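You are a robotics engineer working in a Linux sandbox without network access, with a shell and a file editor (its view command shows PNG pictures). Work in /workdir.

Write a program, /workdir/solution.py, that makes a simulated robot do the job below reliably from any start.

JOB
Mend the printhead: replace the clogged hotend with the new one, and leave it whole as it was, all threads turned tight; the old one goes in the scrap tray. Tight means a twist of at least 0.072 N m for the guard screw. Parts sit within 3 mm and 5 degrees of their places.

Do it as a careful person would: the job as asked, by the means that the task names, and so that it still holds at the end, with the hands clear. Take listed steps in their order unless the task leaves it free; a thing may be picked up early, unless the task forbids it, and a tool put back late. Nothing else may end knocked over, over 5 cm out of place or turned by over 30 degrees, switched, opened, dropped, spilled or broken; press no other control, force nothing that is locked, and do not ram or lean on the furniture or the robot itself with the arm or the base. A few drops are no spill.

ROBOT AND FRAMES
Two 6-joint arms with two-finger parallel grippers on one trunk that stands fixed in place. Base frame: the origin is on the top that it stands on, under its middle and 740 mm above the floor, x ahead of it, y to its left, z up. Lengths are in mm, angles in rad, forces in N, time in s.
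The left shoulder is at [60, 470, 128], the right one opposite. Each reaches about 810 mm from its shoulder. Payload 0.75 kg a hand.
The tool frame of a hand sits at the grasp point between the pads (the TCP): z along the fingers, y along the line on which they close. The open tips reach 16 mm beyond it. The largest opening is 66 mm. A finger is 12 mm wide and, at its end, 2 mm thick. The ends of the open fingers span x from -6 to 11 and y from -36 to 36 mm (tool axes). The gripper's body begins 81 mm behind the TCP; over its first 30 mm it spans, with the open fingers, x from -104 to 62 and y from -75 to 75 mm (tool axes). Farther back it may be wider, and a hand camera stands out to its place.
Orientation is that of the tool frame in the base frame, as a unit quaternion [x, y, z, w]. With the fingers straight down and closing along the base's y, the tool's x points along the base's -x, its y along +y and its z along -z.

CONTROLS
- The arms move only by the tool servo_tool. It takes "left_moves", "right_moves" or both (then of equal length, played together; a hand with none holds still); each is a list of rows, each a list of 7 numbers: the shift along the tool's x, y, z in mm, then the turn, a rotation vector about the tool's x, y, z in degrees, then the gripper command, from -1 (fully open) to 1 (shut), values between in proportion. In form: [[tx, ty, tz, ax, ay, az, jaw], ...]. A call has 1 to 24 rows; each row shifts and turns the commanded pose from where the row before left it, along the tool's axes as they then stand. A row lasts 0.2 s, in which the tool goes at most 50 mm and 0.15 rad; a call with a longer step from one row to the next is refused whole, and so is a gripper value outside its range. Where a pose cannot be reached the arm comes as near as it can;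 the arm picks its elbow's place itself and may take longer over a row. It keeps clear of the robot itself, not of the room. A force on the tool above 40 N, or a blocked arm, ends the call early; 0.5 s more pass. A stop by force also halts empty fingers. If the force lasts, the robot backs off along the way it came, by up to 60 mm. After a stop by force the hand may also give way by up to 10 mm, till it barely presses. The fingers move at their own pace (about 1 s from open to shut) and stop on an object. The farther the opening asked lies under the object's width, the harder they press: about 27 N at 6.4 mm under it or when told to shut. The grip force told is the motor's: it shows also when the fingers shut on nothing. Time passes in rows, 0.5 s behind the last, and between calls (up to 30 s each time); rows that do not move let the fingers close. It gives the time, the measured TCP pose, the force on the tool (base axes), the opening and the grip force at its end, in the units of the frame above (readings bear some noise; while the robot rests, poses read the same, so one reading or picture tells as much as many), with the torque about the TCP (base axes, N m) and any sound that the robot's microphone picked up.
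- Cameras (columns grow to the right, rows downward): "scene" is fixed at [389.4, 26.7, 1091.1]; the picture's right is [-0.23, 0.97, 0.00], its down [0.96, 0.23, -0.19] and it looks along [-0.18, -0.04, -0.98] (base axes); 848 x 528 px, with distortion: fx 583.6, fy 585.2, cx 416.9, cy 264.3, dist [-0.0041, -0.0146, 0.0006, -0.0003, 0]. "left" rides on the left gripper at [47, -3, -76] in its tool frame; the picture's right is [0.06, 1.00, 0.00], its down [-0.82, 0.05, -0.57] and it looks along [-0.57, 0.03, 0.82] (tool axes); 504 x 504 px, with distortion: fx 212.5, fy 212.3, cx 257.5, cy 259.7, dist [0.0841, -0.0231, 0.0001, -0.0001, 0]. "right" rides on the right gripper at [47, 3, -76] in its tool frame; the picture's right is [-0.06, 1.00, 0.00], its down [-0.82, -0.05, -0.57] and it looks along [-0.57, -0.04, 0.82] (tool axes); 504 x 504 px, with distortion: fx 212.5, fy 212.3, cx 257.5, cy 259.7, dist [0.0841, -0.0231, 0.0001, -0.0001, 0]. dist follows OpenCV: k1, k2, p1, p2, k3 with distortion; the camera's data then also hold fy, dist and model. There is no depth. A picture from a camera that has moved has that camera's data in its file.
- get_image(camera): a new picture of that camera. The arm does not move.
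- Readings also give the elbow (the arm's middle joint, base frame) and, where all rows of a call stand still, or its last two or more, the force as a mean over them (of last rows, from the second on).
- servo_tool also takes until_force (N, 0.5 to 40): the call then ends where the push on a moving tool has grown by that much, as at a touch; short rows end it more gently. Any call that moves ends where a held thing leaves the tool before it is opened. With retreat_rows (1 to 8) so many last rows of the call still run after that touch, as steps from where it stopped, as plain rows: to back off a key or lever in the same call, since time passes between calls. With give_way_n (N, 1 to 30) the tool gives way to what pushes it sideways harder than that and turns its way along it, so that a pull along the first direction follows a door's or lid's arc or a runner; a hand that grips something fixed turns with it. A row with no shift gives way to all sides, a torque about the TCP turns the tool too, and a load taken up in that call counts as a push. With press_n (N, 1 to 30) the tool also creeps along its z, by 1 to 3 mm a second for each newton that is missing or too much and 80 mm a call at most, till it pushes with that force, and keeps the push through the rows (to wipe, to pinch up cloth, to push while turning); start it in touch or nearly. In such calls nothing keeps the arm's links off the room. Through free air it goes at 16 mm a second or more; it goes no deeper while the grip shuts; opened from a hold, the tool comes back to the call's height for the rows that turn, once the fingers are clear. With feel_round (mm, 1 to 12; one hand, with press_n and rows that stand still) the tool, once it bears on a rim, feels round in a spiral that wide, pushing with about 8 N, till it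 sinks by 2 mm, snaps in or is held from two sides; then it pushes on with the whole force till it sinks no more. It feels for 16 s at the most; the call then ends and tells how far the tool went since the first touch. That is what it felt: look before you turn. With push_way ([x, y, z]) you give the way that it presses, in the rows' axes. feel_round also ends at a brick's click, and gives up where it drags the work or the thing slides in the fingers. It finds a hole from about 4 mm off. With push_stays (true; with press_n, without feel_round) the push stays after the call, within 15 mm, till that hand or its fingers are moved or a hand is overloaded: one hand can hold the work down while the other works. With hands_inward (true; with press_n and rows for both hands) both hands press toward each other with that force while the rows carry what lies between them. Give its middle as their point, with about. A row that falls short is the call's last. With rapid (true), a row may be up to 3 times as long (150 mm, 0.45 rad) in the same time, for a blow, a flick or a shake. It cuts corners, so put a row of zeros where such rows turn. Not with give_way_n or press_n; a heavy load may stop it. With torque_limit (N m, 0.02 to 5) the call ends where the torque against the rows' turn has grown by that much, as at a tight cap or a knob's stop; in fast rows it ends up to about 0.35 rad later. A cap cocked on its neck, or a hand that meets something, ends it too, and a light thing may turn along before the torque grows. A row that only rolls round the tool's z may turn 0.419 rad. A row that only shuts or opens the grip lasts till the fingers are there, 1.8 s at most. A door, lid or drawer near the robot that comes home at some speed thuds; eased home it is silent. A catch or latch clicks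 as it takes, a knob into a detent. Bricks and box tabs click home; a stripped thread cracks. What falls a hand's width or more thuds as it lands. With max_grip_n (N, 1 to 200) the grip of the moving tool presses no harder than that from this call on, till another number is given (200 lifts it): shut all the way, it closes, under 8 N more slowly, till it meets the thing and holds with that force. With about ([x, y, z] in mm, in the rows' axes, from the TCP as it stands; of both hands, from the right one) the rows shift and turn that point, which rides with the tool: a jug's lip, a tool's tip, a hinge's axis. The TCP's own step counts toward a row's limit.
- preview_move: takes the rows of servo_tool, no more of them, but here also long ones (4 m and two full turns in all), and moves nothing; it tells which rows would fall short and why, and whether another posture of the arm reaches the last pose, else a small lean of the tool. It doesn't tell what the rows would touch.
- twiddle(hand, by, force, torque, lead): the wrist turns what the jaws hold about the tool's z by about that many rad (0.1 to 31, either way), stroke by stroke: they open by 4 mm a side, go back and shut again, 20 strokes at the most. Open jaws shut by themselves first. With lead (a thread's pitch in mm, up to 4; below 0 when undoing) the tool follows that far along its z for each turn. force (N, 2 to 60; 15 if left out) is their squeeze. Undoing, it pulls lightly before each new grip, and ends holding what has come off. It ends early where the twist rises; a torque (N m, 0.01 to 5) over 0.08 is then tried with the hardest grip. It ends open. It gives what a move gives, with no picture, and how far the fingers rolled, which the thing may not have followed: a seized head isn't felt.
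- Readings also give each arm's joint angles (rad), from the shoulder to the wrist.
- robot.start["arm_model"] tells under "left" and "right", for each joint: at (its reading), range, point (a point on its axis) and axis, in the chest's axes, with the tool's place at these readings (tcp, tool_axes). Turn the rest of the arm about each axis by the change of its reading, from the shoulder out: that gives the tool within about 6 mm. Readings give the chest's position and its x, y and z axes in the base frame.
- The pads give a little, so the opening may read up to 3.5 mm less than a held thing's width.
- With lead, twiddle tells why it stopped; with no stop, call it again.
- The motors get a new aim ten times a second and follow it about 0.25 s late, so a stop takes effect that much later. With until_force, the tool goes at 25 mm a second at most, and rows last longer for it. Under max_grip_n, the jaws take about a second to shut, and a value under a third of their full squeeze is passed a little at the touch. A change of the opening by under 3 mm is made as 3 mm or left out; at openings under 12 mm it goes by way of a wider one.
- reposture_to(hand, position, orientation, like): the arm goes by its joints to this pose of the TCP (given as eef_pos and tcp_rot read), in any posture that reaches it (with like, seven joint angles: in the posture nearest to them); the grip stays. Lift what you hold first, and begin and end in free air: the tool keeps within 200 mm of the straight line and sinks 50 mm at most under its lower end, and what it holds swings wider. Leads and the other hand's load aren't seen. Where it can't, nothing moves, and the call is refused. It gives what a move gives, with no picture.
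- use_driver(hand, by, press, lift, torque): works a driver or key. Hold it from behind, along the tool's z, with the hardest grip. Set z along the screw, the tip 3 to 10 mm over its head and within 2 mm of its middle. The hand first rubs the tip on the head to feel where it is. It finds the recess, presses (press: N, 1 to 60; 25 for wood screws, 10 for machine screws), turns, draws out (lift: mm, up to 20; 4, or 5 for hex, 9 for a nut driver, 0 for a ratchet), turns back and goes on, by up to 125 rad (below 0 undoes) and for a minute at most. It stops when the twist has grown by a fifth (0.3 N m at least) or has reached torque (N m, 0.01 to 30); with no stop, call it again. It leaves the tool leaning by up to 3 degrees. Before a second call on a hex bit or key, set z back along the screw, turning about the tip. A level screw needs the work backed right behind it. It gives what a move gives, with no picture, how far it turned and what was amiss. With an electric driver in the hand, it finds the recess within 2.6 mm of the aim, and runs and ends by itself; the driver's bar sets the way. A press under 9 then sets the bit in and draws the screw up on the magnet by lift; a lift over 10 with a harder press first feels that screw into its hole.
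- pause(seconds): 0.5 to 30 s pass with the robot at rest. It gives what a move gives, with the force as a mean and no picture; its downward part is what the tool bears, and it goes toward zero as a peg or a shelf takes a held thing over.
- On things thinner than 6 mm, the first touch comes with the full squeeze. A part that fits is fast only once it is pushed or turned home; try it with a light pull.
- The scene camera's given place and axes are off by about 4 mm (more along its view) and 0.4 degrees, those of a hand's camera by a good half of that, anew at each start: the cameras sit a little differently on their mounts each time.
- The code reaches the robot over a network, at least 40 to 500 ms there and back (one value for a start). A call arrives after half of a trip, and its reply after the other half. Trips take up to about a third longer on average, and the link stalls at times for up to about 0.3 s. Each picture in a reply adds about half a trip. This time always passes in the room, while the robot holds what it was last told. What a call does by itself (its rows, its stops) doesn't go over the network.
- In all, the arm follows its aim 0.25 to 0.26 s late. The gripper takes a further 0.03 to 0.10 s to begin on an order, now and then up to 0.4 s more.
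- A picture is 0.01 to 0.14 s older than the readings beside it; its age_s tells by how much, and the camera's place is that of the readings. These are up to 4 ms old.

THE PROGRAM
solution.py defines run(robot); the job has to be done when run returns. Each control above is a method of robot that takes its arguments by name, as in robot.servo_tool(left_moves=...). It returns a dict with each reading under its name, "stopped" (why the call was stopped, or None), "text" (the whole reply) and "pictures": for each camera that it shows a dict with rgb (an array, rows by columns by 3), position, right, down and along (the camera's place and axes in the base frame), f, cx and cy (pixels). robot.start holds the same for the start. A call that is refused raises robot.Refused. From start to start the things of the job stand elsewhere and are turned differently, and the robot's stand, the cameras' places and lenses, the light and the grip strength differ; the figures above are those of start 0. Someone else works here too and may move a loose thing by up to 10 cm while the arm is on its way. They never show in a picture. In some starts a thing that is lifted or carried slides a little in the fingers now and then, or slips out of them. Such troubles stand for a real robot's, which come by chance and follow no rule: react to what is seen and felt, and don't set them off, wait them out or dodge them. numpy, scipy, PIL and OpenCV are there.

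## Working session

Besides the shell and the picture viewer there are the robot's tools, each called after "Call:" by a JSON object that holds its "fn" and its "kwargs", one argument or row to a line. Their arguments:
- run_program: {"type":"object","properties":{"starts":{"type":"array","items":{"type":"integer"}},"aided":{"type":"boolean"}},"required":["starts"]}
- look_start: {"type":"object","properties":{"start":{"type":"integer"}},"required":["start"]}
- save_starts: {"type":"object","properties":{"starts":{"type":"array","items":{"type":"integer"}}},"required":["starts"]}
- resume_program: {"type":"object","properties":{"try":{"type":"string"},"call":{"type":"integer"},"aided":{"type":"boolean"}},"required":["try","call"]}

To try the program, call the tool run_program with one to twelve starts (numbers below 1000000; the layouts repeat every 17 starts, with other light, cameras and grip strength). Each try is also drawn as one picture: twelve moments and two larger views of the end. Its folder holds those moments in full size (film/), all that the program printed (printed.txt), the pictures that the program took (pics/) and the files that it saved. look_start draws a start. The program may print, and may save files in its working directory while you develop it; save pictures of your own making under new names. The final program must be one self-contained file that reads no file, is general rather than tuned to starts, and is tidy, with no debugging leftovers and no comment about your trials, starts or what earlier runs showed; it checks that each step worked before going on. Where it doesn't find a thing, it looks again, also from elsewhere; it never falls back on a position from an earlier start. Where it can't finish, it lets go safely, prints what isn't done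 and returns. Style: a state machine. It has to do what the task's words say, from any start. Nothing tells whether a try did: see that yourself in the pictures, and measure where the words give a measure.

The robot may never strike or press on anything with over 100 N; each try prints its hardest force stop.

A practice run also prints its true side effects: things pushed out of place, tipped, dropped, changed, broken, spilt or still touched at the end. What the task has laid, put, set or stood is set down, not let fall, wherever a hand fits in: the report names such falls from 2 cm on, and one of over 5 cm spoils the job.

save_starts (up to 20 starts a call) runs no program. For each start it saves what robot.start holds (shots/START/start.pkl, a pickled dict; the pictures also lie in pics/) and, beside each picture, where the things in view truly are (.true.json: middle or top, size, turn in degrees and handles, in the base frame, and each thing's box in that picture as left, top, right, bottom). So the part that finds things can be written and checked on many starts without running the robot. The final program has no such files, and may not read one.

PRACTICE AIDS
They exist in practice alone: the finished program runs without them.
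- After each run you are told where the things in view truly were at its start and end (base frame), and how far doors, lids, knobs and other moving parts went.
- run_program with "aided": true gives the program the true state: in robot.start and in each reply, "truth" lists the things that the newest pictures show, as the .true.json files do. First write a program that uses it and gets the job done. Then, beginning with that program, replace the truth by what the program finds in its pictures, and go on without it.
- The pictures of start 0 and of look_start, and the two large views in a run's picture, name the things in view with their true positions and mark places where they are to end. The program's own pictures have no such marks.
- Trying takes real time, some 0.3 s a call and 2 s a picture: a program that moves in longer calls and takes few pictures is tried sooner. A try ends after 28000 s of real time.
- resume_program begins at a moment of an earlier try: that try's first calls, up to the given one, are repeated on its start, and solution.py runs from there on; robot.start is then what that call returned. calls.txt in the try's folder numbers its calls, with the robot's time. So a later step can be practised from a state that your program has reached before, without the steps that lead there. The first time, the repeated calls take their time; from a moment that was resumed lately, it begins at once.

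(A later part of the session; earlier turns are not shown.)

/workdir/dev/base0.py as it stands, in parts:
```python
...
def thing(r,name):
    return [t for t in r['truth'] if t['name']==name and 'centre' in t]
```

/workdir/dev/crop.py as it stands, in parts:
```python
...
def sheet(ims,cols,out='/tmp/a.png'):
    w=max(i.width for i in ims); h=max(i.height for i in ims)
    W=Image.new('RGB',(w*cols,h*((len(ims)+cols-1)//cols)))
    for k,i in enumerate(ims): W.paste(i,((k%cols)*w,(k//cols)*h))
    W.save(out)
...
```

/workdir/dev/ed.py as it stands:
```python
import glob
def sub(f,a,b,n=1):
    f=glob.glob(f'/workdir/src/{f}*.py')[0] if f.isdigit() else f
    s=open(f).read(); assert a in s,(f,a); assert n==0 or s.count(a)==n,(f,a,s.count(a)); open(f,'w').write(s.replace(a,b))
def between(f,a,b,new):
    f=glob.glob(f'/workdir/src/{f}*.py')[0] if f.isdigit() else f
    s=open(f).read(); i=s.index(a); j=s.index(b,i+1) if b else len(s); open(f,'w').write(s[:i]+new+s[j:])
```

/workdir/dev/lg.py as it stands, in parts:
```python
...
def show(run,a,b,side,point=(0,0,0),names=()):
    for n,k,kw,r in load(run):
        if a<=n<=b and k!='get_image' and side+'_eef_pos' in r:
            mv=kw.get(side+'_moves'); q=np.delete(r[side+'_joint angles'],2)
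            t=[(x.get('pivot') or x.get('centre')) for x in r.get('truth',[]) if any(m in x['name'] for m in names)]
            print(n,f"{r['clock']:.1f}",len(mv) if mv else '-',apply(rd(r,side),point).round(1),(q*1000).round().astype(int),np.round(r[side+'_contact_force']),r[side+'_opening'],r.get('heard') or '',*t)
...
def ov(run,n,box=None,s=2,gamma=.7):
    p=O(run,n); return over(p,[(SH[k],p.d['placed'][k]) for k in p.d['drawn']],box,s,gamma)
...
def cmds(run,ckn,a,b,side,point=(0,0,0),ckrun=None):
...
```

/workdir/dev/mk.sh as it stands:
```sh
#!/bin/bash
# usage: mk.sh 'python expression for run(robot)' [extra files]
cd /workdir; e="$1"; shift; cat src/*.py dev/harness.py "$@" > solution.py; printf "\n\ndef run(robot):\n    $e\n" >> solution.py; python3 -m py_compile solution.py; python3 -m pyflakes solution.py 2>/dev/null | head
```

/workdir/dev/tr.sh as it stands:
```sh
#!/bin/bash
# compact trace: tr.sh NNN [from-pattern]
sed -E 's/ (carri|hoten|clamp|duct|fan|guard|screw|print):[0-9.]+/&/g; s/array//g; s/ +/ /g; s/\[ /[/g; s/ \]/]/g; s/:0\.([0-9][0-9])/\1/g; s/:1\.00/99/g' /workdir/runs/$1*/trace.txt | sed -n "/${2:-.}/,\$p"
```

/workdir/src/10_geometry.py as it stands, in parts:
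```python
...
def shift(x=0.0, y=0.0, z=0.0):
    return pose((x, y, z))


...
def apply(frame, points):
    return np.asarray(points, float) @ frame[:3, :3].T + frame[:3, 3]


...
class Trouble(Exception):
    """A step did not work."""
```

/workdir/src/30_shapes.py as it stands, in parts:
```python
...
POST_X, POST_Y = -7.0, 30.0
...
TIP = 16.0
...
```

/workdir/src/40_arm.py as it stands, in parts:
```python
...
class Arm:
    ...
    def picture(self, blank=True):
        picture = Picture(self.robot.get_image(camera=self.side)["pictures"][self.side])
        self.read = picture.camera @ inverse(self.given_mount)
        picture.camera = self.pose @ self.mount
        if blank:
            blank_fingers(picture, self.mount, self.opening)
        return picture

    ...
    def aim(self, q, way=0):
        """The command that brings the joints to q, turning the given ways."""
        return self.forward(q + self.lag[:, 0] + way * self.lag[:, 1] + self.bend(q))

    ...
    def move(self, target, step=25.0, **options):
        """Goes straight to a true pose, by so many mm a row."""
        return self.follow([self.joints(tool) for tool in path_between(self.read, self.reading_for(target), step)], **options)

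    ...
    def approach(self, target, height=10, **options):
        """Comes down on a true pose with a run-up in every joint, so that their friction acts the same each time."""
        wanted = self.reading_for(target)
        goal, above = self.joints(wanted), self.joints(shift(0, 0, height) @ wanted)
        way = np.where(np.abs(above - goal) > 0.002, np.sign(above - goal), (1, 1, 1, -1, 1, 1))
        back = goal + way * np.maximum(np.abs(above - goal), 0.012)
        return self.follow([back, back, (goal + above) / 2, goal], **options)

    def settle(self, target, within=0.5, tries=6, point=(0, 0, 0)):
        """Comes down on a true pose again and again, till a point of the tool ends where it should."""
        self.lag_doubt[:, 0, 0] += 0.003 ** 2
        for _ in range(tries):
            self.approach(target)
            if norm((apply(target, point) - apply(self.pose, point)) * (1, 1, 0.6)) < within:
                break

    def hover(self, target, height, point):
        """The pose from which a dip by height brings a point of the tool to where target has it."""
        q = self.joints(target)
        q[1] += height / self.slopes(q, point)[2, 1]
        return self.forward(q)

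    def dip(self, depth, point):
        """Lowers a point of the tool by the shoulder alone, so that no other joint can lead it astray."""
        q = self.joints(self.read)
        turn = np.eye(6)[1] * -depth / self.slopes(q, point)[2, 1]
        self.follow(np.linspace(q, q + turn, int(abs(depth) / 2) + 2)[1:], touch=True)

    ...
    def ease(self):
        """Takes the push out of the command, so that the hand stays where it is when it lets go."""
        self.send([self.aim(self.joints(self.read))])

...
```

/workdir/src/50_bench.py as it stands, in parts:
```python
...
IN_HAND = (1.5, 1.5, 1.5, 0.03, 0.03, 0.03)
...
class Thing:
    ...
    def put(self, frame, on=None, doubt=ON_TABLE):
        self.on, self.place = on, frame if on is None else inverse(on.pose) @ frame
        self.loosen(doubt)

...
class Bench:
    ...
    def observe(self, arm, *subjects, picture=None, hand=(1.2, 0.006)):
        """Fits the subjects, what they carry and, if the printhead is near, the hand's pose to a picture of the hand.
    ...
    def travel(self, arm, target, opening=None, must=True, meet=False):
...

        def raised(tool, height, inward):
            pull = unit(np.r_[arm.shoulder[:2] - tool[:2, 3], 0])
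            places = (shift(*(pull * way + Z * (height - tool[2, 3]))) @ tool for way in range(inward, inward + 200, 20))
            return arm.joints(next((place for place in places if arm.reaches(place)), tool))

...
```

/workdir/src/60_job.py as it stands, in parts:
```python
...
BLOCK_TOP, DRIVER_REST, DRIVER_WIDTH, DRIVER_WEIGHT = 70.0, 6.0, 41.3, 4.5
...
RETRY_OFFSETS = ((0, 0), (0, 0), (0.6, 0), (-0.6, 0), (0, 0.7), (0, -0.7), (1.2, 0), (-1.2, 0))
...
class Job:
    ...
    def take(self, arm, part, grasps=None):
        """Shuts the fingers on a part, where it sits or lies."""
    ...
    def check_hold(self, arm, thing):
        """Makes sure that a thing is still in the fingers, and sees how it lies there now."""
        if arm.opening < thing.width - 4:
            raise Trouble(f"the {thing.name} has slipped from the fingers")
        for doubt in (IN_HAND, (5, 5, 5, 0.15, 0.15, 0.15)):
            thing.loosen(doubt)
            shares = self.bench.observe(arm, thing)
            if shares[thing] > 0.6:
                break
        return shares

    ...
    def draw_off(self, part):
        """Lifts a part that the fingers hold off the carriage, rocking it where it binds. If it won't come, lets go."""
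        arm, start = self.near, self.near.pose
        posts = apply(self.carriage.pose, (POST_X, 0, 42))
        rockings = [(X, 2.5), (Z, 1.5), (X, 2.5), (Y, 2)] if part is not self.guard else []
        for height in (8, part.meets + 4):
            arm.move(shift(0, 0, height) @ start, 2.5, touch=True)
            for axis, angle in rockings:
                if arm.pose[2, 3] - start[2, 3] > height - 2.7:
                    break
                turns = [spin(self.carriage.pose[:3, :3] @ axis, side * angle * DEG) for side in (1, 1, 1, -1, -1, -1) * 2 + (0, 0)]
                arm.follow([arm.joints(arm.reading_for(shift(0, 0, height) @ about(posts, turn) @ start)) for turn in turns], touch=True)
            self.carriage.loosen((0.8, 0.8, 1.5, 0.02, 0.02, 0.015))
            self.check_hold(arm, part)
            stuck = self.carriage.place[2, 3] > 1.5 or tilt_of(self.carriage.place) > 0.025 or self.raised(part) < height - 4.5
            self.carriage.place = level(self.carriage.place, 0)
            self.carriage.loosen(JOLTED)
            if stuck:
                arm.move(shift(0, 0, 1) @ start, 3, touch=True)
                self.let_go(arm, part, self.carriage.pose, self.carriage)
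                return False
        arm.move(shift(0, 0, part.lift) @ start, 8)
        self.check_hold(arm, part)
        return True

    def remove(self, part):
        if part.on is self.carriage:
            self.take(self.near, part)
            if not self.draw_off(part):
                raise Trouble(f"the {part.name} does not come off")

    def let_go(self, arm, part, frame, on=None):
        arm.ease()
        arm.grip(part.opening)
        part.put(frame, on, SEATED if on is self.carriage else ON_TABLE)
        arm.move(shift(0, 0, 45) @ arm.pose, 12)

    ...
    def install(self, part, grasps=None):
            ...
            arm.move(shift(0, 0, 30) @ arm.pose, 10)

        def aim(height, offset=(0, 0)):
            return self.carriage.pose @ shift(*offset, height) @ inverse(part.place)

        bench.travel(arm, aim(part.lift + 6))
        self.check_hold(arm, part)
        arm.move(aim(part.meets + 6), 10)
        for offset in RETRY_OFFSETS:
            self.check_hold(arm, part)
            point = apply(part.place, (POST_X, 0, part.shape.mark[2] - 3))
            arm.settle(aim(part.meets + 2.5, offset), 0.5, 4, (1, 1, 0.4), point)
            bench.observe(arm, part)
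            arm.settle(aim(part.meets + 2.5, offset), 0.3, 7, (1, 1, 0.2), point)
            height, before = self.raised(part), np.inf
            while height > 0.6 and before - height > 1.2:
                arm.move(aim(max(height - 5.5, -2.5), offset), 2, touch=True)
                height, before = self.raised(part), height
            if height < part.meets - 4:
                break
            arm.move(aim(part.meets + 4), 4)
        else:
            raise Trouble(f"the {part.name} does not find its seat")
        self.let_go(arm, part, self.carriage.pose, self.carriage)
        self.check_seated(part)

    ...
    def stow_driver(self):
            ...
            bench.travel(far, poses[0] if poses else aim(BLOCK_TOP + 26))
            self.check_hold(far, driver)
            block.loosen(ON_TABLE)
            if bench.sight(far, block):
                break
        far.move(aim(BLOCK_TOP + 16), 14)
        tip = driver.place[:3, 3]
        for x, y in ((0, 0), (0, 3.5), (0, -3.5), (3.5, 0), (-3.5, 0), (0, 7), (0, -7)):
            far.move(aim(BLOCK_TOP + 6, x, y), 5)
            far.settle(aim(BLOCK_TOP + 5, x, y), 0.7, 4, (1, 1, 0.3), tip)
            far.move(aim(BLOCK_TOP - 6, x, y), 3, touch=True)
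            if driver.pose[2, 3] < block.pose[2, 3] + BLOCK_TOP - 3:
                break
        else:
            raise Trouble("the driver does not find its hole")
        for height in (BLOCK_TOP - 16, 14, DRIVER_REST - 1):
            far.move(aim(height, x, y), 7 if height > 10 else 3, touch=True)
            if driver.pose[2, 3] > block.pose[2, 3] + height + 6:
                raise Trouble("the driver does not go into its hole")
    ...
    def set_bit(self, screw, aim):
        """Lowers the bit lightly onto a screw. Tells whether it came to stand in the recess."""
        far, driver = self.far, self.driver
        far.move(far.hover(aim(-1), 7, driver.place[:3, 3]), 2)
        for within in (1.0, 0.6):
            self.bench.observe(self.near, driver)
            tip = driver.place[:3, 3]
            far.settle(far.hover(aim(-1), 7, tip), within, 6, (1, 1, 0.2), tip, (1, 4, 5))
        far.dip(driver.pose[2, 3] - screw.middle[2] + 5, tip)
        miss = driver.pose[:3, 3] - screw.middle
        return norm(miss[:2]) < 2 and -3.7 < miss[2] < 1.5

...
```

```bash
cd /workdir && dev/tr.sh 050
```

```text
10 bbmg [0.1 0.1 0.3 0.6 0.2 0.8 0.6 0.6 0.6] rms [0.46 0.32 0.32] creep [0.2 0.1 -0.5]
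10 bbng [0.3 0.7 0.8 0.6 0.6 0.5 0.3 0.2 0.7] rms [0.31 0.46 0.18] creep [-0.1 0.2 -0.4]
10 bbmgg [0.3 0.5 1.1 0.7 0.1 0.6 0.4 0.6 0.8] rms [0.44 0.53 0.32] creep [-0. 0.3 -0.4]
16 bbmg [0.4 0.7 0.3 0.5 0.4 0.6 0.6 0.5 0.3] rms [0.41 0.26 0.4] creep [-0.2 0.4 -1.1]
16 bbmqg [0.5 0.4 0.5 0.4 0.4 0.8 0.3 0. 0.4] rms [0.37 0.26 0.44] creep [-0. 0.2 -0.4]
10 bbmg [1.2 0.7 0.8 1.2 0.5 0.1 0.4 0.7 0.1] rms [0.36 0.55 1.55] creep [0. 0.1 -0.2]
10 bbng [0.6 0.8 0.8 0.6 1.2 0.6 0.1 0.8 0.1] rms [0.38 0.57 0.46] creep [0. 0.2 0.2]
10 bbmgg [0.7 0.6 0.5 0.6 0.4 0.4 0.3 0.7 0.2] rms [0.3 0.36 0.46] creep [-0. 0.1 0.2]
Traceback (most recent call last):
 File "solution.py", line 1864, in harness
 try: body(job)
 ~~~~^^^^^
 File "solution.py", line 1879, in exp
 b.travel(a, shift(*rng.normal(size=2) * 15, 40) @ base, 66); a.move(shift(0, 0, 8) @ base, 14)
 ~~~~~~~~^^^^^^^^^^^^^^^^^^^^^^^^^^^^^^^^^^^^^^^^^^^^^^^^^^^
 File "solution.py", line 1125, in travel
 raise Trouble(f"the {arm.side} hand has no clear way")
<run_path>.Trouble: the left hand has no clear way

=== end call 279 t=363
```

```bash
cd /workdir && grep -n "settle\|def approach\|hover(\|\.dip(" src/*.py && ls runs | tail -3
```

```text
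src/40_arm.py:246:    def approach(self, target, height=10, **options):
src/40_arm.py:254:    def settle(self, target, within=0.5, tries=6, point=(0, 0, 0)):
src/40_arm.py:262:    def hover(self, target, height, point):
src/60_job.py:276:        arm.settle(shift(0, 0, 15) @ part.pose @ grasp, 0.8, 3)
src/60_job.py:278:        arm.settle(part.pose @ grasp, 0.5, 4, (1, 1, 1))
src/60_job.py:413:            arm.settle(aim(part.meets + 2.5, offset), 0.5, 4, (1, 1, 0.4), point)
src/60_job.py:415:            arm.settle(aim(part.meets + 2.5, offset), 0.3, 7, (1, 1, 0.2), point)
src/60_job.py:486:        far.settle(driver.pose @ hold, 0.8, 4)
src/60_job.py:513:            far.settle(aim(BLOCK_TOP + 5, x, y), 0.7, 4, (1, 1, 0.3), tip)
src/60_job.py:555:            near.settle(driver.pose @ pinch @ shift(0, 0, -back), 0.8, 4, (1, 1, 1))
src/60_job.py:601:            far.dip(-9, driver.place[:3, 3])
src/60_job.py:614:        far.move(far.hover(aim(-1), 7, driver.place[:3, 3]), 2)
src/60_job.py:618:            far.settle(far.hover(aim(-1), 7, tip), within, 6, (1, 1, 0.2), tip, (1, 4, 5))
src/60_job.py:619:        far.dip(driver.pose[2, 3] - screw.middle[2] + 5, tip)
048_start2
049_start2
050_start2
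```

```bash
cd /workdir
python3 - <<'E'
import sys; sys.path.insert(0,'dev')
from ed import *
between('40','    def hover(self','    def dip(self','')
sub('60','''        arm.settle(shift(0, 0, 15) @ part.pose @ grasp, 0.8, 3)
        arm.move(part.pose @ grasp, 6, touch=True)
        arm.settle(part.pose @ grasp, 0.5, 4, (1, 1, 1))
''','''        arm.settle(shift(0, 0, 0 if seated else 4) @ part.pose @ grasp, 0.6 if seated else 1.2, 5, (0, 0, TIP))
        if not seated:
            arm.approach(part.pose @ grasp, touch=True)
        arm.ease()
''')
between('60','        for doubt in (IN_HAND, (5, 5','    def raised','''        picture, before, fits = arm.picture(), thing.place, []
        for doubt in (IN_HAND, (5, 5, 5, 0.15, 0.15, 0.15)):
            thing.put(arm.pose @ before, arm, doubt)
            share = self.bench.observe(arm, thing, picture=picture)[thing]
            fits.append((share - 0.08 * len(fits), thing.place, thing.doubt))
            if share > 0.7:
                break
        _, thing.place, thing.doubt = max(fits, key=lambda fit: fit[0])

''')
between('60','    def remove(self','    def let_go','''    def remove(self, part):
        """Takes a part off the carriage, with a fresh grip as often as it binds."""
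        for _ in range(6):
            if part.on is not self.carriage:
                return
            self.take(self.near, part)
            self.draw_off(part)
        if part.on is self.carriage:
            raise Trouble(f"the {part.name} does not come off")

''')
between('60','        for offset in RETRY_OFFSETS:','        self.let_go(arm, part, self.carriage.pose, self.carriage)\n        self.check_seated','''        for offset in RETRY_OFFSETS:
            self.check_hold(arm, part)
            arm.settle(aim(part.meets + 3, offset), 0.6, 3, apply(part.place, (POST_X, 0, 40)))
            bench.observe(arm, part)
            arm.approach(aim(part.meets - 4.5, offset), 14, touch=True)
            height, before = self.raised(part), part.meets - 0.5
            while height > 0.6 and before - height > 1.2:
                arm.move(aim(max(height - 6, -3), offset), 3, touch=True)
                height, before = self.raised(part), height
            if height < part.meets - 4:
                break
            arm.move(aim(part.meets + 5), 4)
        else:
            raise Trouble(f"the {part.name} does not find its seat")
''')
sub('60','far.settle(driver.pose @ hold, 0.8, 4)','far.settle(driver.pose @ hold, 0.8, 3)')
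sub('60','''            far.move(aim(BLOCK_TOP + 6, x, y), 5)
            far.settle(aim(BLOCK_TOP + 5, x, y), 0.7, 4, (1, 1, 0.3), tip)
''','''            far.move(aim(BLOCK_TOP + 9, x, y), 5)
            far.settle(aim(BLOCK_TOP + 5, x, y), 0.9, 4, tip)
''')
sub('60','near.settle(driver.pose @ pinch @ shift(0, 0, -back), 0.8, 4, (1, 1, 1))','near.move(driver.pose @ pinch @ shift(0, 0, -back))')
between('60','        far.move(far.hover(aim(-1), 7','        miss = driver.pose','''        for within in (1.2, 0.8):
            far.settle(aim(4), within, 3, driver.place[:3, 3])
            self.bench.observe(self.near, driver)
        far.approach(aim(-5), 14, touch=True)
''')
E
dev/mk.sh "harness(robot, lambda j: j.run('duct_off'), resume=('046',183), stop='new_in')"
```

```text
(no output)
```

Call:
{"fn": "resume_program", "kwargs": {
  "try": "046_start2",
  "call": 183,
  "aided": true
}}

```text
start 2: the program ran to its end; ended at 369 s after 120 calls; force stops 0; side effects: none; picture: runs/051_start2/film.png
truly, at the start (base frame, mm): new hotend middle [41.0, -123.0, 11.0], turned -133.0 degrees; neck clamp middle [181.0, 70.0, 35.0], turned -90.0 degrees; fan duct middle [162.0, 70.0, 29.0], turned -90.0 degrees; small fan middle [159.0, 70.0, 49.0], turned -90.0 degrees; fan guard middle [162.0, 70.0, 53.0], turned -90.0 degrees; guard screw middle [181.0, 40.0, 54.0], turned -90.0 degrees; clogged hotend middle [156.0, 70.0, 23.0], turned -90.0 degrees; scrap tray top [68.0, -275.0, 4.0], turned -90.0 degrees; electric cross screwdriver middle [247.0, -191.0, 159.0], turned -111.0 degrees; cross screwdriver middle [276.0, -113.0, 101.0], turned -111.0 degrees; way bar (green end pushed in: it drives in; red: o middle [252.0, -193.0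, 108.0], slid to -5.0 (shut -5.0, open 5.0); leaflet middle [482.0, 96.0, 133.0], turned -84.0 degrees; tool block middle [261.0, -151.0, 35.0], turned -111.0 degrees; printhead carriage middle [188.0, 70.0, 30.0], turned -90.0 degrees; scrap tray middle [68.0, -275.0, 13.0], turned -90.0 degrees
truly, at the end (base frame, mm): new hotend middle [34.0, -181.0, 11.0], turned -118.0 degrees; neck clamp middle [48.0, 149.0, 5.0], turned -45.0 degrees; fan duct middle [212.0, 189.0, 19.0], turned -90.0 degrees; small fan middle [209.0, 189.0, 39.0], turned -90.0 degrees; fan guard middle [123.0, 209.0, 3.0], turned -90.0 degrees; guard screw middle [141.0, 239.0, 7.0], turned -20.0 degrees; guard screw middle [141.0, 179.0, 7.0], turned 3.0 degrees; clogged hotend middle [72.0, -283.0, 15.0], turned -177.0 degrees; scrap tray top [68.0, -278.0, 4.0], turned -89.0 degrees; scrap tray middle [68.0, -278.0, 13.0], turned -89.0 degrees; electric cross screwdriver shaft middle [245.0, -191.0, 55.0], turned to 10284.2 degrees (shut 0.0, open 360.0); way bar (green end pushed in: it drives in; red: o middle [251.0, -195.0, 108.0], slid to -5.0 (shut -5.0, open 5.0); electric cross screwdriver middle [247.0, -194.0, 159.0], turned -110.0 degrees; tool block middle [261.0, -151.0, 35.0], turned -111.0 degrees; cross screwdriver middle [276.0, -113.0, 101.0], turned -111.0 degrees; printhead carriage middle [188.0, 70.0, 30.0], turned -90.0 degrees
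truly, parts that move: way bar (green end pushed in: it drives in; red: o slides from -5 (shut) to 5 (open) mm: -5 at the start, -5 to -5 on the way, -5 at the end; electric cross screwdriver shaft turns from 0 (shut) to 360 (open) degrees: 10284.2 at the start, 10284.2 to 10284.2 on the way, 10284.2 at the end
fetch_new: the right hand was stopped: stopped in row 6 (right hand): the held thing left the tool; the commanded pose is now the measured one
stopped
t 368.8 calls 303
```

```bash
cd /workdir && dev/tr.sh 051 | cut -c1-220
```

```text
=== duct_off call 183 t=0
[183] t=0 > remove fan duct
[183] t=0 > take left fan duct
[185] obs l [1.3 -0.3 0.3 0. -0.2 0.1] print84 carri86 hoten84 clamp09 duct79 fan99
[187] obs l [0.1 -0. -0. -0. -0.1 0.] print92 carri86 hoten50 clamp06 duct82 fan99 est[161.2 71.5 29.3] true[162. 69. 29.] y-89.3/-90.0 t0.2/0 ('H', ([-25.8, -0.5, 44.4]))
[190] t=231 > draw_off fan duct
[192] obs l [-0.1 -0.1 0.3 -0.1 0. 0.] print96 carri84 hoten38 clamp38 duct81 fan99 est[161.2 71.8 35.2] true[162. 70. 35.] y-89.6/-90.0 t0.3/0 ('H', ([-25.4, -0.6, 50.3]))
[194] obs l [0.2 -0.1 -0.2 -0. -0. -0.] print82 carri99 hoten00 clamp38 duct92 fan99 est[160.7 72.2 46.2] true[162. 70. 46.] y-89.7/-90.0 t0.6/1 ('H', ([-25.5, -0.2, 61.1]))
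[196] obs l [0.5 0.2 0. -0. 0. -0.] print87 carri99 hoten00 clamp25 duct87 fan99 est[160.4 72.9 83.7] true[162. 70. 83.] y-89.4/-90.0 t0.7/1 ('H', ([-26.2, 0.9, 98.7]))
 -> draw_off True
[196] t=236 > park fan duct
[196] t=236 > free_spot left fan duct 
[196] t=236 > lay left fan duct 
[198] obs l [0.9 -0.9 0.7 0.1 0.4 0.1] print97 carri84 hoten50 clamp86 duct90 fan99 est[210.1 195.9 63.9] true[212. 193. 63.] y-90.0/-90.0 t0.8/1 ('H', ([24.4, 123.6, 78.9]))
[200] t=242 > let_go left fan duct 
[204] obs l [0.2 -0. 0.1 -0. 0.1 0.] print94 carri81 hoten64 clamp96 duct95 fan99 est[209.6 192.1 19.8] true[212. 189. 19.] y-89.4/-90.0 t0.4/0 ('H', ([24.1, 119.8, 34.7]))
=== clamp_off call 204 t=246
[204] t=246 > remove neck clamp
[204] t=246 > take left neck clamp
[206] obs l [0.7 -0.5 0.2 -0.1 -0.1 -0.] print82 carri75 hoten80 clamp95
[208] obs l [0.1 -0. -0.1 0. -0.1 0.] print75 carri79 hoten61 clamp95 est[179.8 72.3 34.9] true[181. 70. 35.] y-89.4/-90.0 t0.2/0 ('H', ([-7.2, 0.2, 40.5]))
[213] t=255 > draw_off neck clamp
[215] obs l [-0.1 -0.1 0.2 0.1 -0.1 0.] print78 carri94 hoten71 clamp90 est[180. 71.9 42.5] true[181. 70. 42.] y-89.7/-90.0 t0.8/0 ('H', ([-7. , -0.6, 48.2]))
[217] obs l [0.3 0.3 -0.2 -0. -0. -0.] print81 carri89 hoten64 clamp94 est[181.1 72.7 59.3] true[182. 70. 59.] y-89.5/-90.0 t0.6/0 ('H', ([-5.6, 0.5, 64.9]))
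[219] obs l [0.2 0.2 0.4 0.1 -0. 0.] print80 carri99 hoten67 clamp94 est[179.7 72.1 69.9] true[181. 70. 70.] y-89.8/-90.0 t1.1/0 ('H', ([-7.3, 0.1, 75.4]))
 -> draw_off True
[219] t=260 > park neck clamp
[219] t=260 > free_spot left neck clamp 
[219] t=260 > lay left neck clamp 
[221] obs l - clamp99 est[46.4 150.9 48.1] true[48. 150. 49.] y-44.6/-45.0 t0.3/1 ('H', ([-139.7, 80.3, 53.6]))
[224] t=268 > let_go left neck clamp 
[228] obs l [0.4 -0.6 0.1 0. -0. 0.1] print84 carri70 hoten12 clamp99 est[46.3 150. 5.5] true[48. 149. 5.] y-44.3/-45.0 t0.0/0 ('H', ([-139.8, 79.3, 11.1]))
=== old_out call 228 t=271
[228] t=271 > map_room
[233] t=275 > remove clogged hotend
[233] t=275 > take left clogged hotend
[235] obs l [0.2 -0.2 0.1 0. -0.1 0.] print88 carri94 hoten66
[237] obs l [-0.1 -0.2 0.2 -0. 0. -0.] print79 carri93 hoten52 est[155.5 71.9 22.4] true[156. 70. 23.] y-89.6/-90.0 t0.1/0 ('H', ([-51. , 0.1, 27.6]))
[244] t=289 > draw_off clogged hotend
[247] obs l [-0.1 -0.1 0.1 -0.1 0.1 0.1] print93 carri95 hoten59 est[156.1 74.2 27.7] true[157. 72. 29.] y-90.9/-91.0 t0.1/0 ('H', ([-50.2, 2.5, 33.]))
[247] obs l [-0. -0. -0. -0. 0. 0.] print94 carri77 hoten61 est[167. 60.2 37.1] true[157. 72. 29.] y-99.8/-91.0 t19.3/0 ('H', ([-39.7, -7.9, 36.]))
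[250] obs l [0.2 0.1 -0.2 -0. -0. 0.] print83 carri95 hoten59 est[158.7 73.9 31.] true[160. 72. 32.] y-90.7/-91.0 t0.3/0 ('H', ([-47.4, 1.3, 36.2]))
[250] obs l [0. 0. -0. 0. -0. -0.] print82 carri71 hoten14 est[158.7 74. 31.1] true[160. 72. 32.] y-90.6/-91.0 t0.1/0 ('H', ([-47.4, 1.2, 36.4]))
[252] obs l [-0.3 -0. 0. -0.1 -0. -0.1] print96 carri99 hoten53 est[158.9 74.8 72.3] true[160. 73. 73.] y-90.8/-91.0 t0.5/1 ('H', ([-47.9, 2.1, 77.1]))
[252] obs l [0. -0. -0. -0. -0. -0.] print96 carri88 hoten27 est[158.9 74.8 72.4] true[160. 73. 73.] y-90.7/-91.0 t0.5/1 ('H', ([-47.9, 2.1, 77.3]))
 -> draw_off True
[252] t=301 > hand_over clogged hotend left right 
[252] t=301 > free_spot left clogged hotend 
[252] t=301 > lay left clogged hotend 
[254] obs l - hoten70 est[175.3 -50. 53.2] true[176. -53. 54.] y-45.9/-45.0 t1.3/1 ('H', ([-26. , -136.3, 58.6]))
[257] t=308 > let_go left clogged hotend 
[261] obs l - hoten55 est[178.1 -46.9 12.2] true[176. -52. 11.] y-45.5/-45.0 t0.3/0 ('H', ([-23.2, -133.4, 17.2]))
[261] spot clogged hotend (([145., -81.]), -134) est[167.4 -57.9 11.] true[176. -52. 11.] y135.6/-45.0 t0.0/0
=== scrap call 261 t=312
[262] t=317 > take right clogged hotend
[264] obs r - hoten46 est[173.5 -52.6 15.6] true[176. -52. 11.] y135.5/-45.0 t0.1/0 ('H', ([-0.2, -111.6, 20.6]))
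[264] spot clogged hotend (([198., -28.]), 45) est[175.7 -51.1 11.] true[176. -52. 11.] y-44.8/-45.0 t0.0/0
[267] obs r - hoten76 est[174.7 -50.6 9.] true[176. -52. 11.] y-43.2/-45.0 t0.1/0 ('H', ([-26. , -137.7, 14.]))
[269] obs r - hoten74 est[174.3 -50.8 9.4] true[176. -52. 11.] y-42.6/-45.0 t0.1/0 ('H', ([-26.3, -138. , 14.4]))
[276] obs r - hoten77 est[175.2 -51.7 51.4] true[176. -53. 52.] y-42.2/-44.0 t1.5/0 ('H', ([-25.4, -138.8, 56.6]))
[278] obs r - tray96 est[72.5 -276.4 12.3] true[68. -275. 13.] y-179.3/-90.0 t0.3/0
[278] t=342 > lay right clogged hotend 
[280] obs r - hoten71 est[73.4 -279.5 59.9] true[71. -283. 60.] y178.7/179.0 t0.9/1
[282] t=346 > let_go right clogged hotend 
[286] obs r - hoten48 tray78 est[72.4 -276.2 12.6] true[68. -275. 13.] y-179.3/-90.0 t0.3/0
=== fetch_new call 287 t=353
[287] t=353 > map_room
[292] t=355 > take right new hotend
[294] obs r - hoten73 est[40.9 -120.3 7.7] true[41. -123. 11.] y-129.8/-133.0 t0.3/0 ('H', ([-161.6, -180.5, 12.7]))
[296] obs r - hoten58 est[40.5 -120.1 8.6] true[41. -123. 11.] y-130.6/-133.0 t0.3/0 ('H', ([-161.8, -180.1, 13.6]))
[302] t=367 > hand_over new hotend right left 
[302] t=367 > free_spot right new hotend 
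[302] t=367 > lay right new hotend 
[303] !! None stopped in row 6 (right hand): the held thing left the tool; the commanded pose is now the measured one
=== recover call 303 t=369
=== end call 303 t=369
```

```bash
cd /workdir && python3 - <<'E'
import sys; sys.path.insert(0,'dev')
from lg import *
show('051',276,304,'right',(0,0,16),('new hot','scrap'))
sheet([ov('051',294,s=1),ov('051',296,s=1),ov('051',261,s=1),ov('051',247,s=1),ov('051',286,s=1),ov('051',252,s=1)],3) if False else None
import inspect; print(inspect.getsource(sheet)); print(inspect.getsource(over))
E
```

```text
277 342.4 22 [  68.7 -272.9   75.9] [1562 -463 2487  -37 1080   24] [2. 8. 0.] 20.8  [41.0, -123.0, 11.0] None [68.0, -275.0, 13.0]
279 343.6 2 [  68.  -275.5   51.1] [1562 -407 2541  -33  984   45] [2. 2. 4.] 20.8  [41.0, -123.0, 11.0] None [68.0, -275.0, 13.0]
281 344.9 3 [  67.7 -274.    12.3] [1576 -288 2609  -56  799   56] [2. 1. 4.] 20.8  [41.0, -123.0, 11.0] None [68.0, -275.0, 13.0]
282 346.3 4 [  67.8 -272.9    6.2] [1574 -264 2616  -58  766   37] [ 1. -1. 19.] 20.8  [41.0, -123.0, 11.0] None [68.0, -275.0, 13.0]
283 347.1 1 [  68.4 -273.     6.3] [1574 -264 2616  -61  768   37] [ 0.  0. -1.] 20.8  [41.0, -123.0, 11.0] None [68.0, -275.0, 13.0]
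284 348.5 2 [  68.  -273.     6.3] [1574 -264 2616  -58  768   33] [-2.  2. -2.] 38.0  [41.0, -123.0, 11.0] None [68.0, -275.0, 13.0]
285 349.9 4 [  68.8 -273.4   51. ] [1574 -400 2536  -52  984   17] [ 0. -1. -7.] 38.0  [41.0, -123.0, 11.0] None [68.0, -275.0, 13.0]
287 353.0 11 [ 118.2 -247.7  309.6] [1319 -391 1632   -5 1878   56] [-1. -3. -7.] 38.0  [41.0, -123.0, 11.0] None [68.0, -275.0, 13.0]
288 353.8 - [ 118.2 -247.9  310.1] [1319 -391 1630   -5 1880   56] [-1. -2. -6.] 38.0  [41.0, -123.0, 11.0] None [68.0, -275.0, 13.0]
289 354.6 1 [ 120.2 -247.6  311.4] [1312 -391 1625   -7 1878   75] [-2. -4. -6.] 65.8  [41.0, -123.0, 11.0] None [68.0, -275.0, 13.0]
293 357.9 11 [  42.3 -115.4   48.7] [1628  113 2000  -17 1007 -829] [0. 2. 4.] 38.0  [41.0, -123.0, 11.0] None [68.0, -275.0, 13.0]
295 359.3 3 [  39.1 -114.6   17.8] [1635  175 2037  -10  906 -777] [2. 0. 3.] 38.0  [41.0, -123.0, 11.0] None [68.0, -275.0, 13.0]
297 360.8 4 [  39.1 -113.9    6.3] [1634  199 2049   -9  869 -763] [-1.  2.  4.] 38.0  [41.0, -123.0, 11.0] None [68.0, -275.0, 13.0]
298 362.2 4 [  36.1 -114.6    5.3] [1641  195 2059   -9  853 -747] [-2.  1.  4.] 38.0  [41.0, -123.0, 11.0] None [68.0, -275.0, 13.0]
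299 363.6 4 [  35.9 -115.7    1.8] [1639  206 2059   -2  855 -756] [-0.  1.  4.] 38.0  [41.0, -123.0, 11.0] None [68.0, -275.0, 13.0]
300 364.4 1 [  36.4 -119.     1.5] [1639  208 2059   -2  869 -757] [ 0. -8. -1.] 38.0  [41.0, -123.0, 11.0] None [68.0, -275.0, 13.0]
301 365.6 2 [  37.1 -118.7    1.6] [1639  208 2058   -5  869 -756] [ 0. -6.  0.] 20.8  [40.0, -123.0, 11.0] None [68.0, -275.0, 13.0]
302 366.6 2 [  37.2 -120.1   35.6] [1639  143 2012   -5  993 -756] [ 1. -2. -6.] 20.8  [40.0, -125.0, 45.0] None [68.0, -275.0, 13.0]
303 368.8 18 [  50.4 -200.3   79. ] [1611 -185 2238   -7 1087 -853] [-0.  4.  1.] 0.0  [34.0, -181.0, 11.0] None [68.0, -278.0, 13.0]
def sheet(ims,cols,out='/tmp/a.png'):
    w=max(i.width for i in ims); h=max(i.height for i in ims)
    W=Image.new('RGB',(w*cols,h*((len(ims)+cols-1)//cols)))
    for k,i in enumerate(ims): W.paste(i,((k%cols)*w,(k//cols)*h))
    W.save(out)

def over(p,placed,box=None,s=2,gamma=.7):
    from PIL import Image
    box=box or (0,0,p.rgb.shape[1],p.rgb.shape[0]); x0,y0,x1,y1=box
    im=np.array(crop(p.rgb.astype('uint8'),*box,s,gamma,False))
    pl=[(sh,inverse(p.camera)@T) for sh,T in placed]
    for rows,(sh,T) in zip(visible_edges(p,pl),pl):
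        if not len(rows): continue
        spot,nrm,found=find_steps(p,T,rows,2); found=found>.12; px=p.project(apply(T,rows[:,:3]))
        ok=found&(np.abs(((px-spot)*nrm).sum(1))<0.8)
        for q,g in zip(px,ok): cv2.circle(im,tuple(int(v) for v in np.round(((q-(x0,y0))*s+(s-1)/2)*16)),18,(0,255,255) if g else (255,0,255),-1,cv2.LINE_AA,4)
    return Image.fromarray(im)
```

View /workdir/runs/051_start2/film.png

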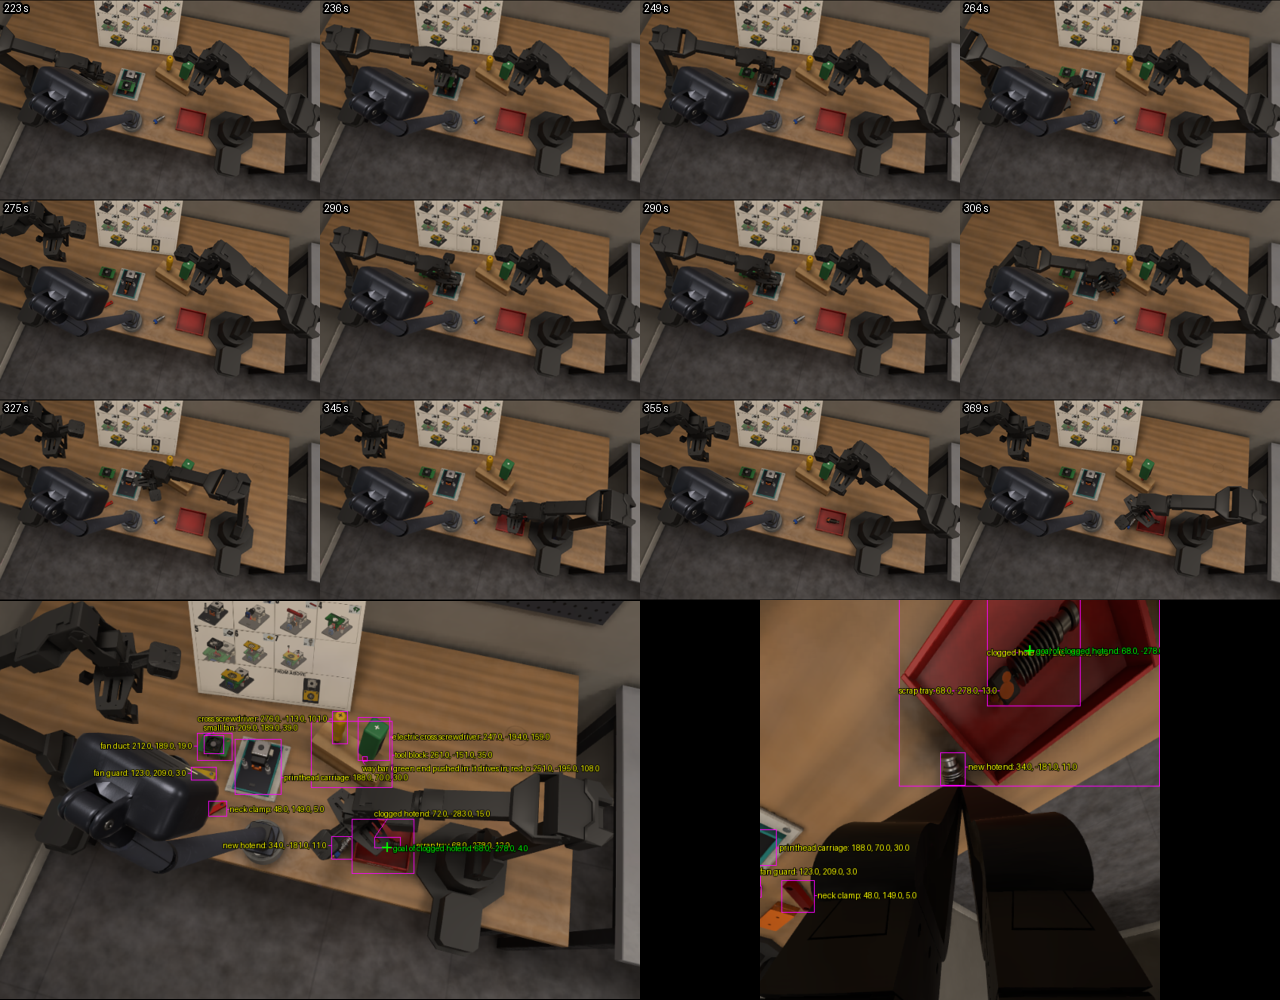

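```bash
cd /workdir && dev/tr.sh 048 | head -16; python3 - <<'E'
import sys; sys.path.insert(0,'dev')
from lg import *
cmds('051',287,295,302,'right',(0,0,16))
cmds('051',228,238,250,'left',(0,0,16))
E
```

```text
same [0, 0, 0, 0, 0, 0] [1.1 -0.5 4.1 -17.2 -6.6 5.1] [2. 0. 3. -17. -7. 6.]
same [0, 0, 0, 0, 0, 0] [1. -0.8 4.5 -17.2 -6.8 5.1] [2. 0. 3. -17. -7. 6.]
same [0, 0, 0, 0, 0, 0] [1. -0.6 4.7 -17.2 -7.1 5.1] [2. 0. 3. -17. -7. 6.]
same [0, 0, 0, 0, 0, 0] [1. -0.6 4.7 -17.2 -7.1 5.1] [2. 0. 3. -17. -7. 6.]
j2 [0, 7, 0, 0, 0, 0] [1.3 0.1 5.1 -17.2 -8.1 5.4] [2. 2. 3. -17. -9. 6.]
j2 [0, -7, 0, 0, 0, 0] [1.7 4.3 3.2 -17.2 2.4 5.9] [2. 6. 3. -17. 0. 6.]
j2 [0, 7, 0, 0, 0, 0] [1.8 3.6 3.7 -17.2 -4.3 5.9] [2. 4. 3. -17. -5. 6.]
j2 [0, -7, 0, 0, 0, 0] [2.2 3.8 3.7 -17.2 0.5 6.2] [2. 4. 3. -17. 0. 6.]
j2 [0, 7, 0, 0, 0, 0] [1.7 3.5 4.2 -17.2 -6.7 5.8] [2. 4. 3. -17. -7. 6.]
j2 [0, -7, 0, 0, 0, 0] [1.8 2.9 4.7 -17.2 -1.6 5.8] [2. 4. 3. -17. -2. 6.]
j3 [0, 0, 4, 0, 0, 0] [2. 3.3 3.4 -17.2 -3.7 6.1] [2. 4. 3. -17. -5. 6.]
j3 [0, 0, -4, 0, 0, 0] [1.6 3.3 4.2 -17.2 0.6 5.7] [2. 4. 3. -17. 0. 6.]
j3 [0, 0, 4, 0, 0, 0] [1.9 2.9 3.7 -17.2 -3.6 6.] [2. 4. 3. -17. -5. 6.]
j3 [0, 0, -4, 0, 0, 0] [1.8 2.7 4.3 -17.2 -1. 5.8] [2. 4. 3. -17. -2. 6.]
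q5 [0, 0, 0, 0, 2, 0] [1.7 2.3 4.5 -17.2 -2.8 5.7] [2. 4. 1. -17. -2. 6.]
q5 [0, 0, 0, 0, 4, 0] [2.8 4.9 1. -17.2 -2.9 6.9] [2. 4. 3. -17. -5. 6.]
295 3 tip [  39.1 -114.6   17.8] q [1635  175 2037  -10  906 -777] c-q [ 5 -2 13 23 -1 -2] dq [   7   62   37    7 -101   52] [2. 0. 3.]
297 4 tip [  39.1 -113.9    6.3] q [1634  199 2049   -9  869 -763] c-q [-6 -1 15 24 -4 -9] dq [ -1  24  12   1 -37  14] [-1.  2.  4.]
298 4 tip [  36.1 -114.6    5.3] q [1641  195 2059   -9  853 -747] c-q [ -6   1   9  27   7 -18] dq [  7  -4  10   0 -16  16] [-2.  1.  4.]
299 4 tip [  35.9 -115.7    1.8] q [1639  206 2059   -2  855 -756] c-q [ -5   0  10  22   3 -14] dq [-2 11  0  7  2 -9] [-0.  1.  4.]
300 1 tip [  36.4 -119.     1.5] q [1639  208 2059   -2  869 -757] c-q [ 0 -9 -2 23 -1 -7] dq [ 0  2  0  0 14 -1] [ 0. -8. -1.]
301 2 tip [  37.1 -118.7    1.6] q [1639  208 2058   -5  869 -756] c-q [ 0 -9 -1 26 -1 -8] dq [ 0  0 -1 -3  0  1] [ 0. -6.  0.]
302 2 tip [  37.2 -120.1   35.6] q [1639  143 2012   -5  993 -756] c-q [ -1 -23  -9  23   7  -9] dq [  0 -65 -46   0 124   0] [ 1. -2. -6.]
238 4 tip [158.2  65.4  18.4] q [1321  340 1782   26 1000 1333] c-q [ -8   5   9  14  -5 -12] dq [  5  29  17  -4 -45  -2] [-1. -2.  5.]
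239 4 tip [158.6  64.7  19.2] q [1318  332 1792   33  983 1326] c-q [-8  9  5  6  3 -5] dq [ -3  -8  10   7 -17  -7] [-1. -3.  6.]
240 4 tip [158.4  65.3  18.9] q [1319  332 1792   31  986 1330] c-q [-9 11  4  3  5 -5] dq [ 1  0  0 -2  3  4] [-2. -2.  7.]
241 4 tip [158.6  65.7  18.5] q [1319  335 1789   28  990 1332] c-q [-9  9  6  4  3 -6] dq [ 0  3 -3 -3  4  2] [-3. -1.  8.]
242 4 tip [159.   65.7  20.1] q [1319  332 1789   28  991 1332] c-q [-9 12  5  2  3 -5] dq [ 0 -3  0  0  1  0] [-4. -1.  8.]
243 1 tip [159.2  66.9  19.3] q [1319  333 1789   23  995 1337] c-q [-5 -3 -2  7  1 -5] dq [ 0  1  0 -5  4  5] [-2.  5. -1.]
244 2 tip [159.2  66.9  19.3] q [1319  333 1789   24  995 1337] c-q [-5 -3 -2  6  1 -5] dq [0 0 0 1 0 0] [-3.  3. -0.]
245 4 tip [159.   68.   24.1] q [1321  326 1778   17 1021 1342] c-q [ -7 -18  -7   9   4  -5] dq [  2  -7 -11  -7  26   5] [-1.  0. -6.]
246 14 tip [158.9  68.6  25. ] q [1323  319 1787   16 1012 1344] c-q [ -4  10 -16   7  13   0] dq [ 2 -7  9 -1 -9  2] [-3.  9.  0.]
248 3 tip [159.2  69.1  27.2] q [1321  319 1778   16 1030 1340] c-q [ -9 -17  -9  12   1  -7] dq [-2  0 -9  0 18 -4] [-1. -0. -6.]
249 14 tip [161.7  68.3  28.6] q [1314  314 1784   17 1019 1340] c-q [  5   9 -15   5  12   6] dq [ -7  -5   6   1 -11   0] [-3.  8.  1.]
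```

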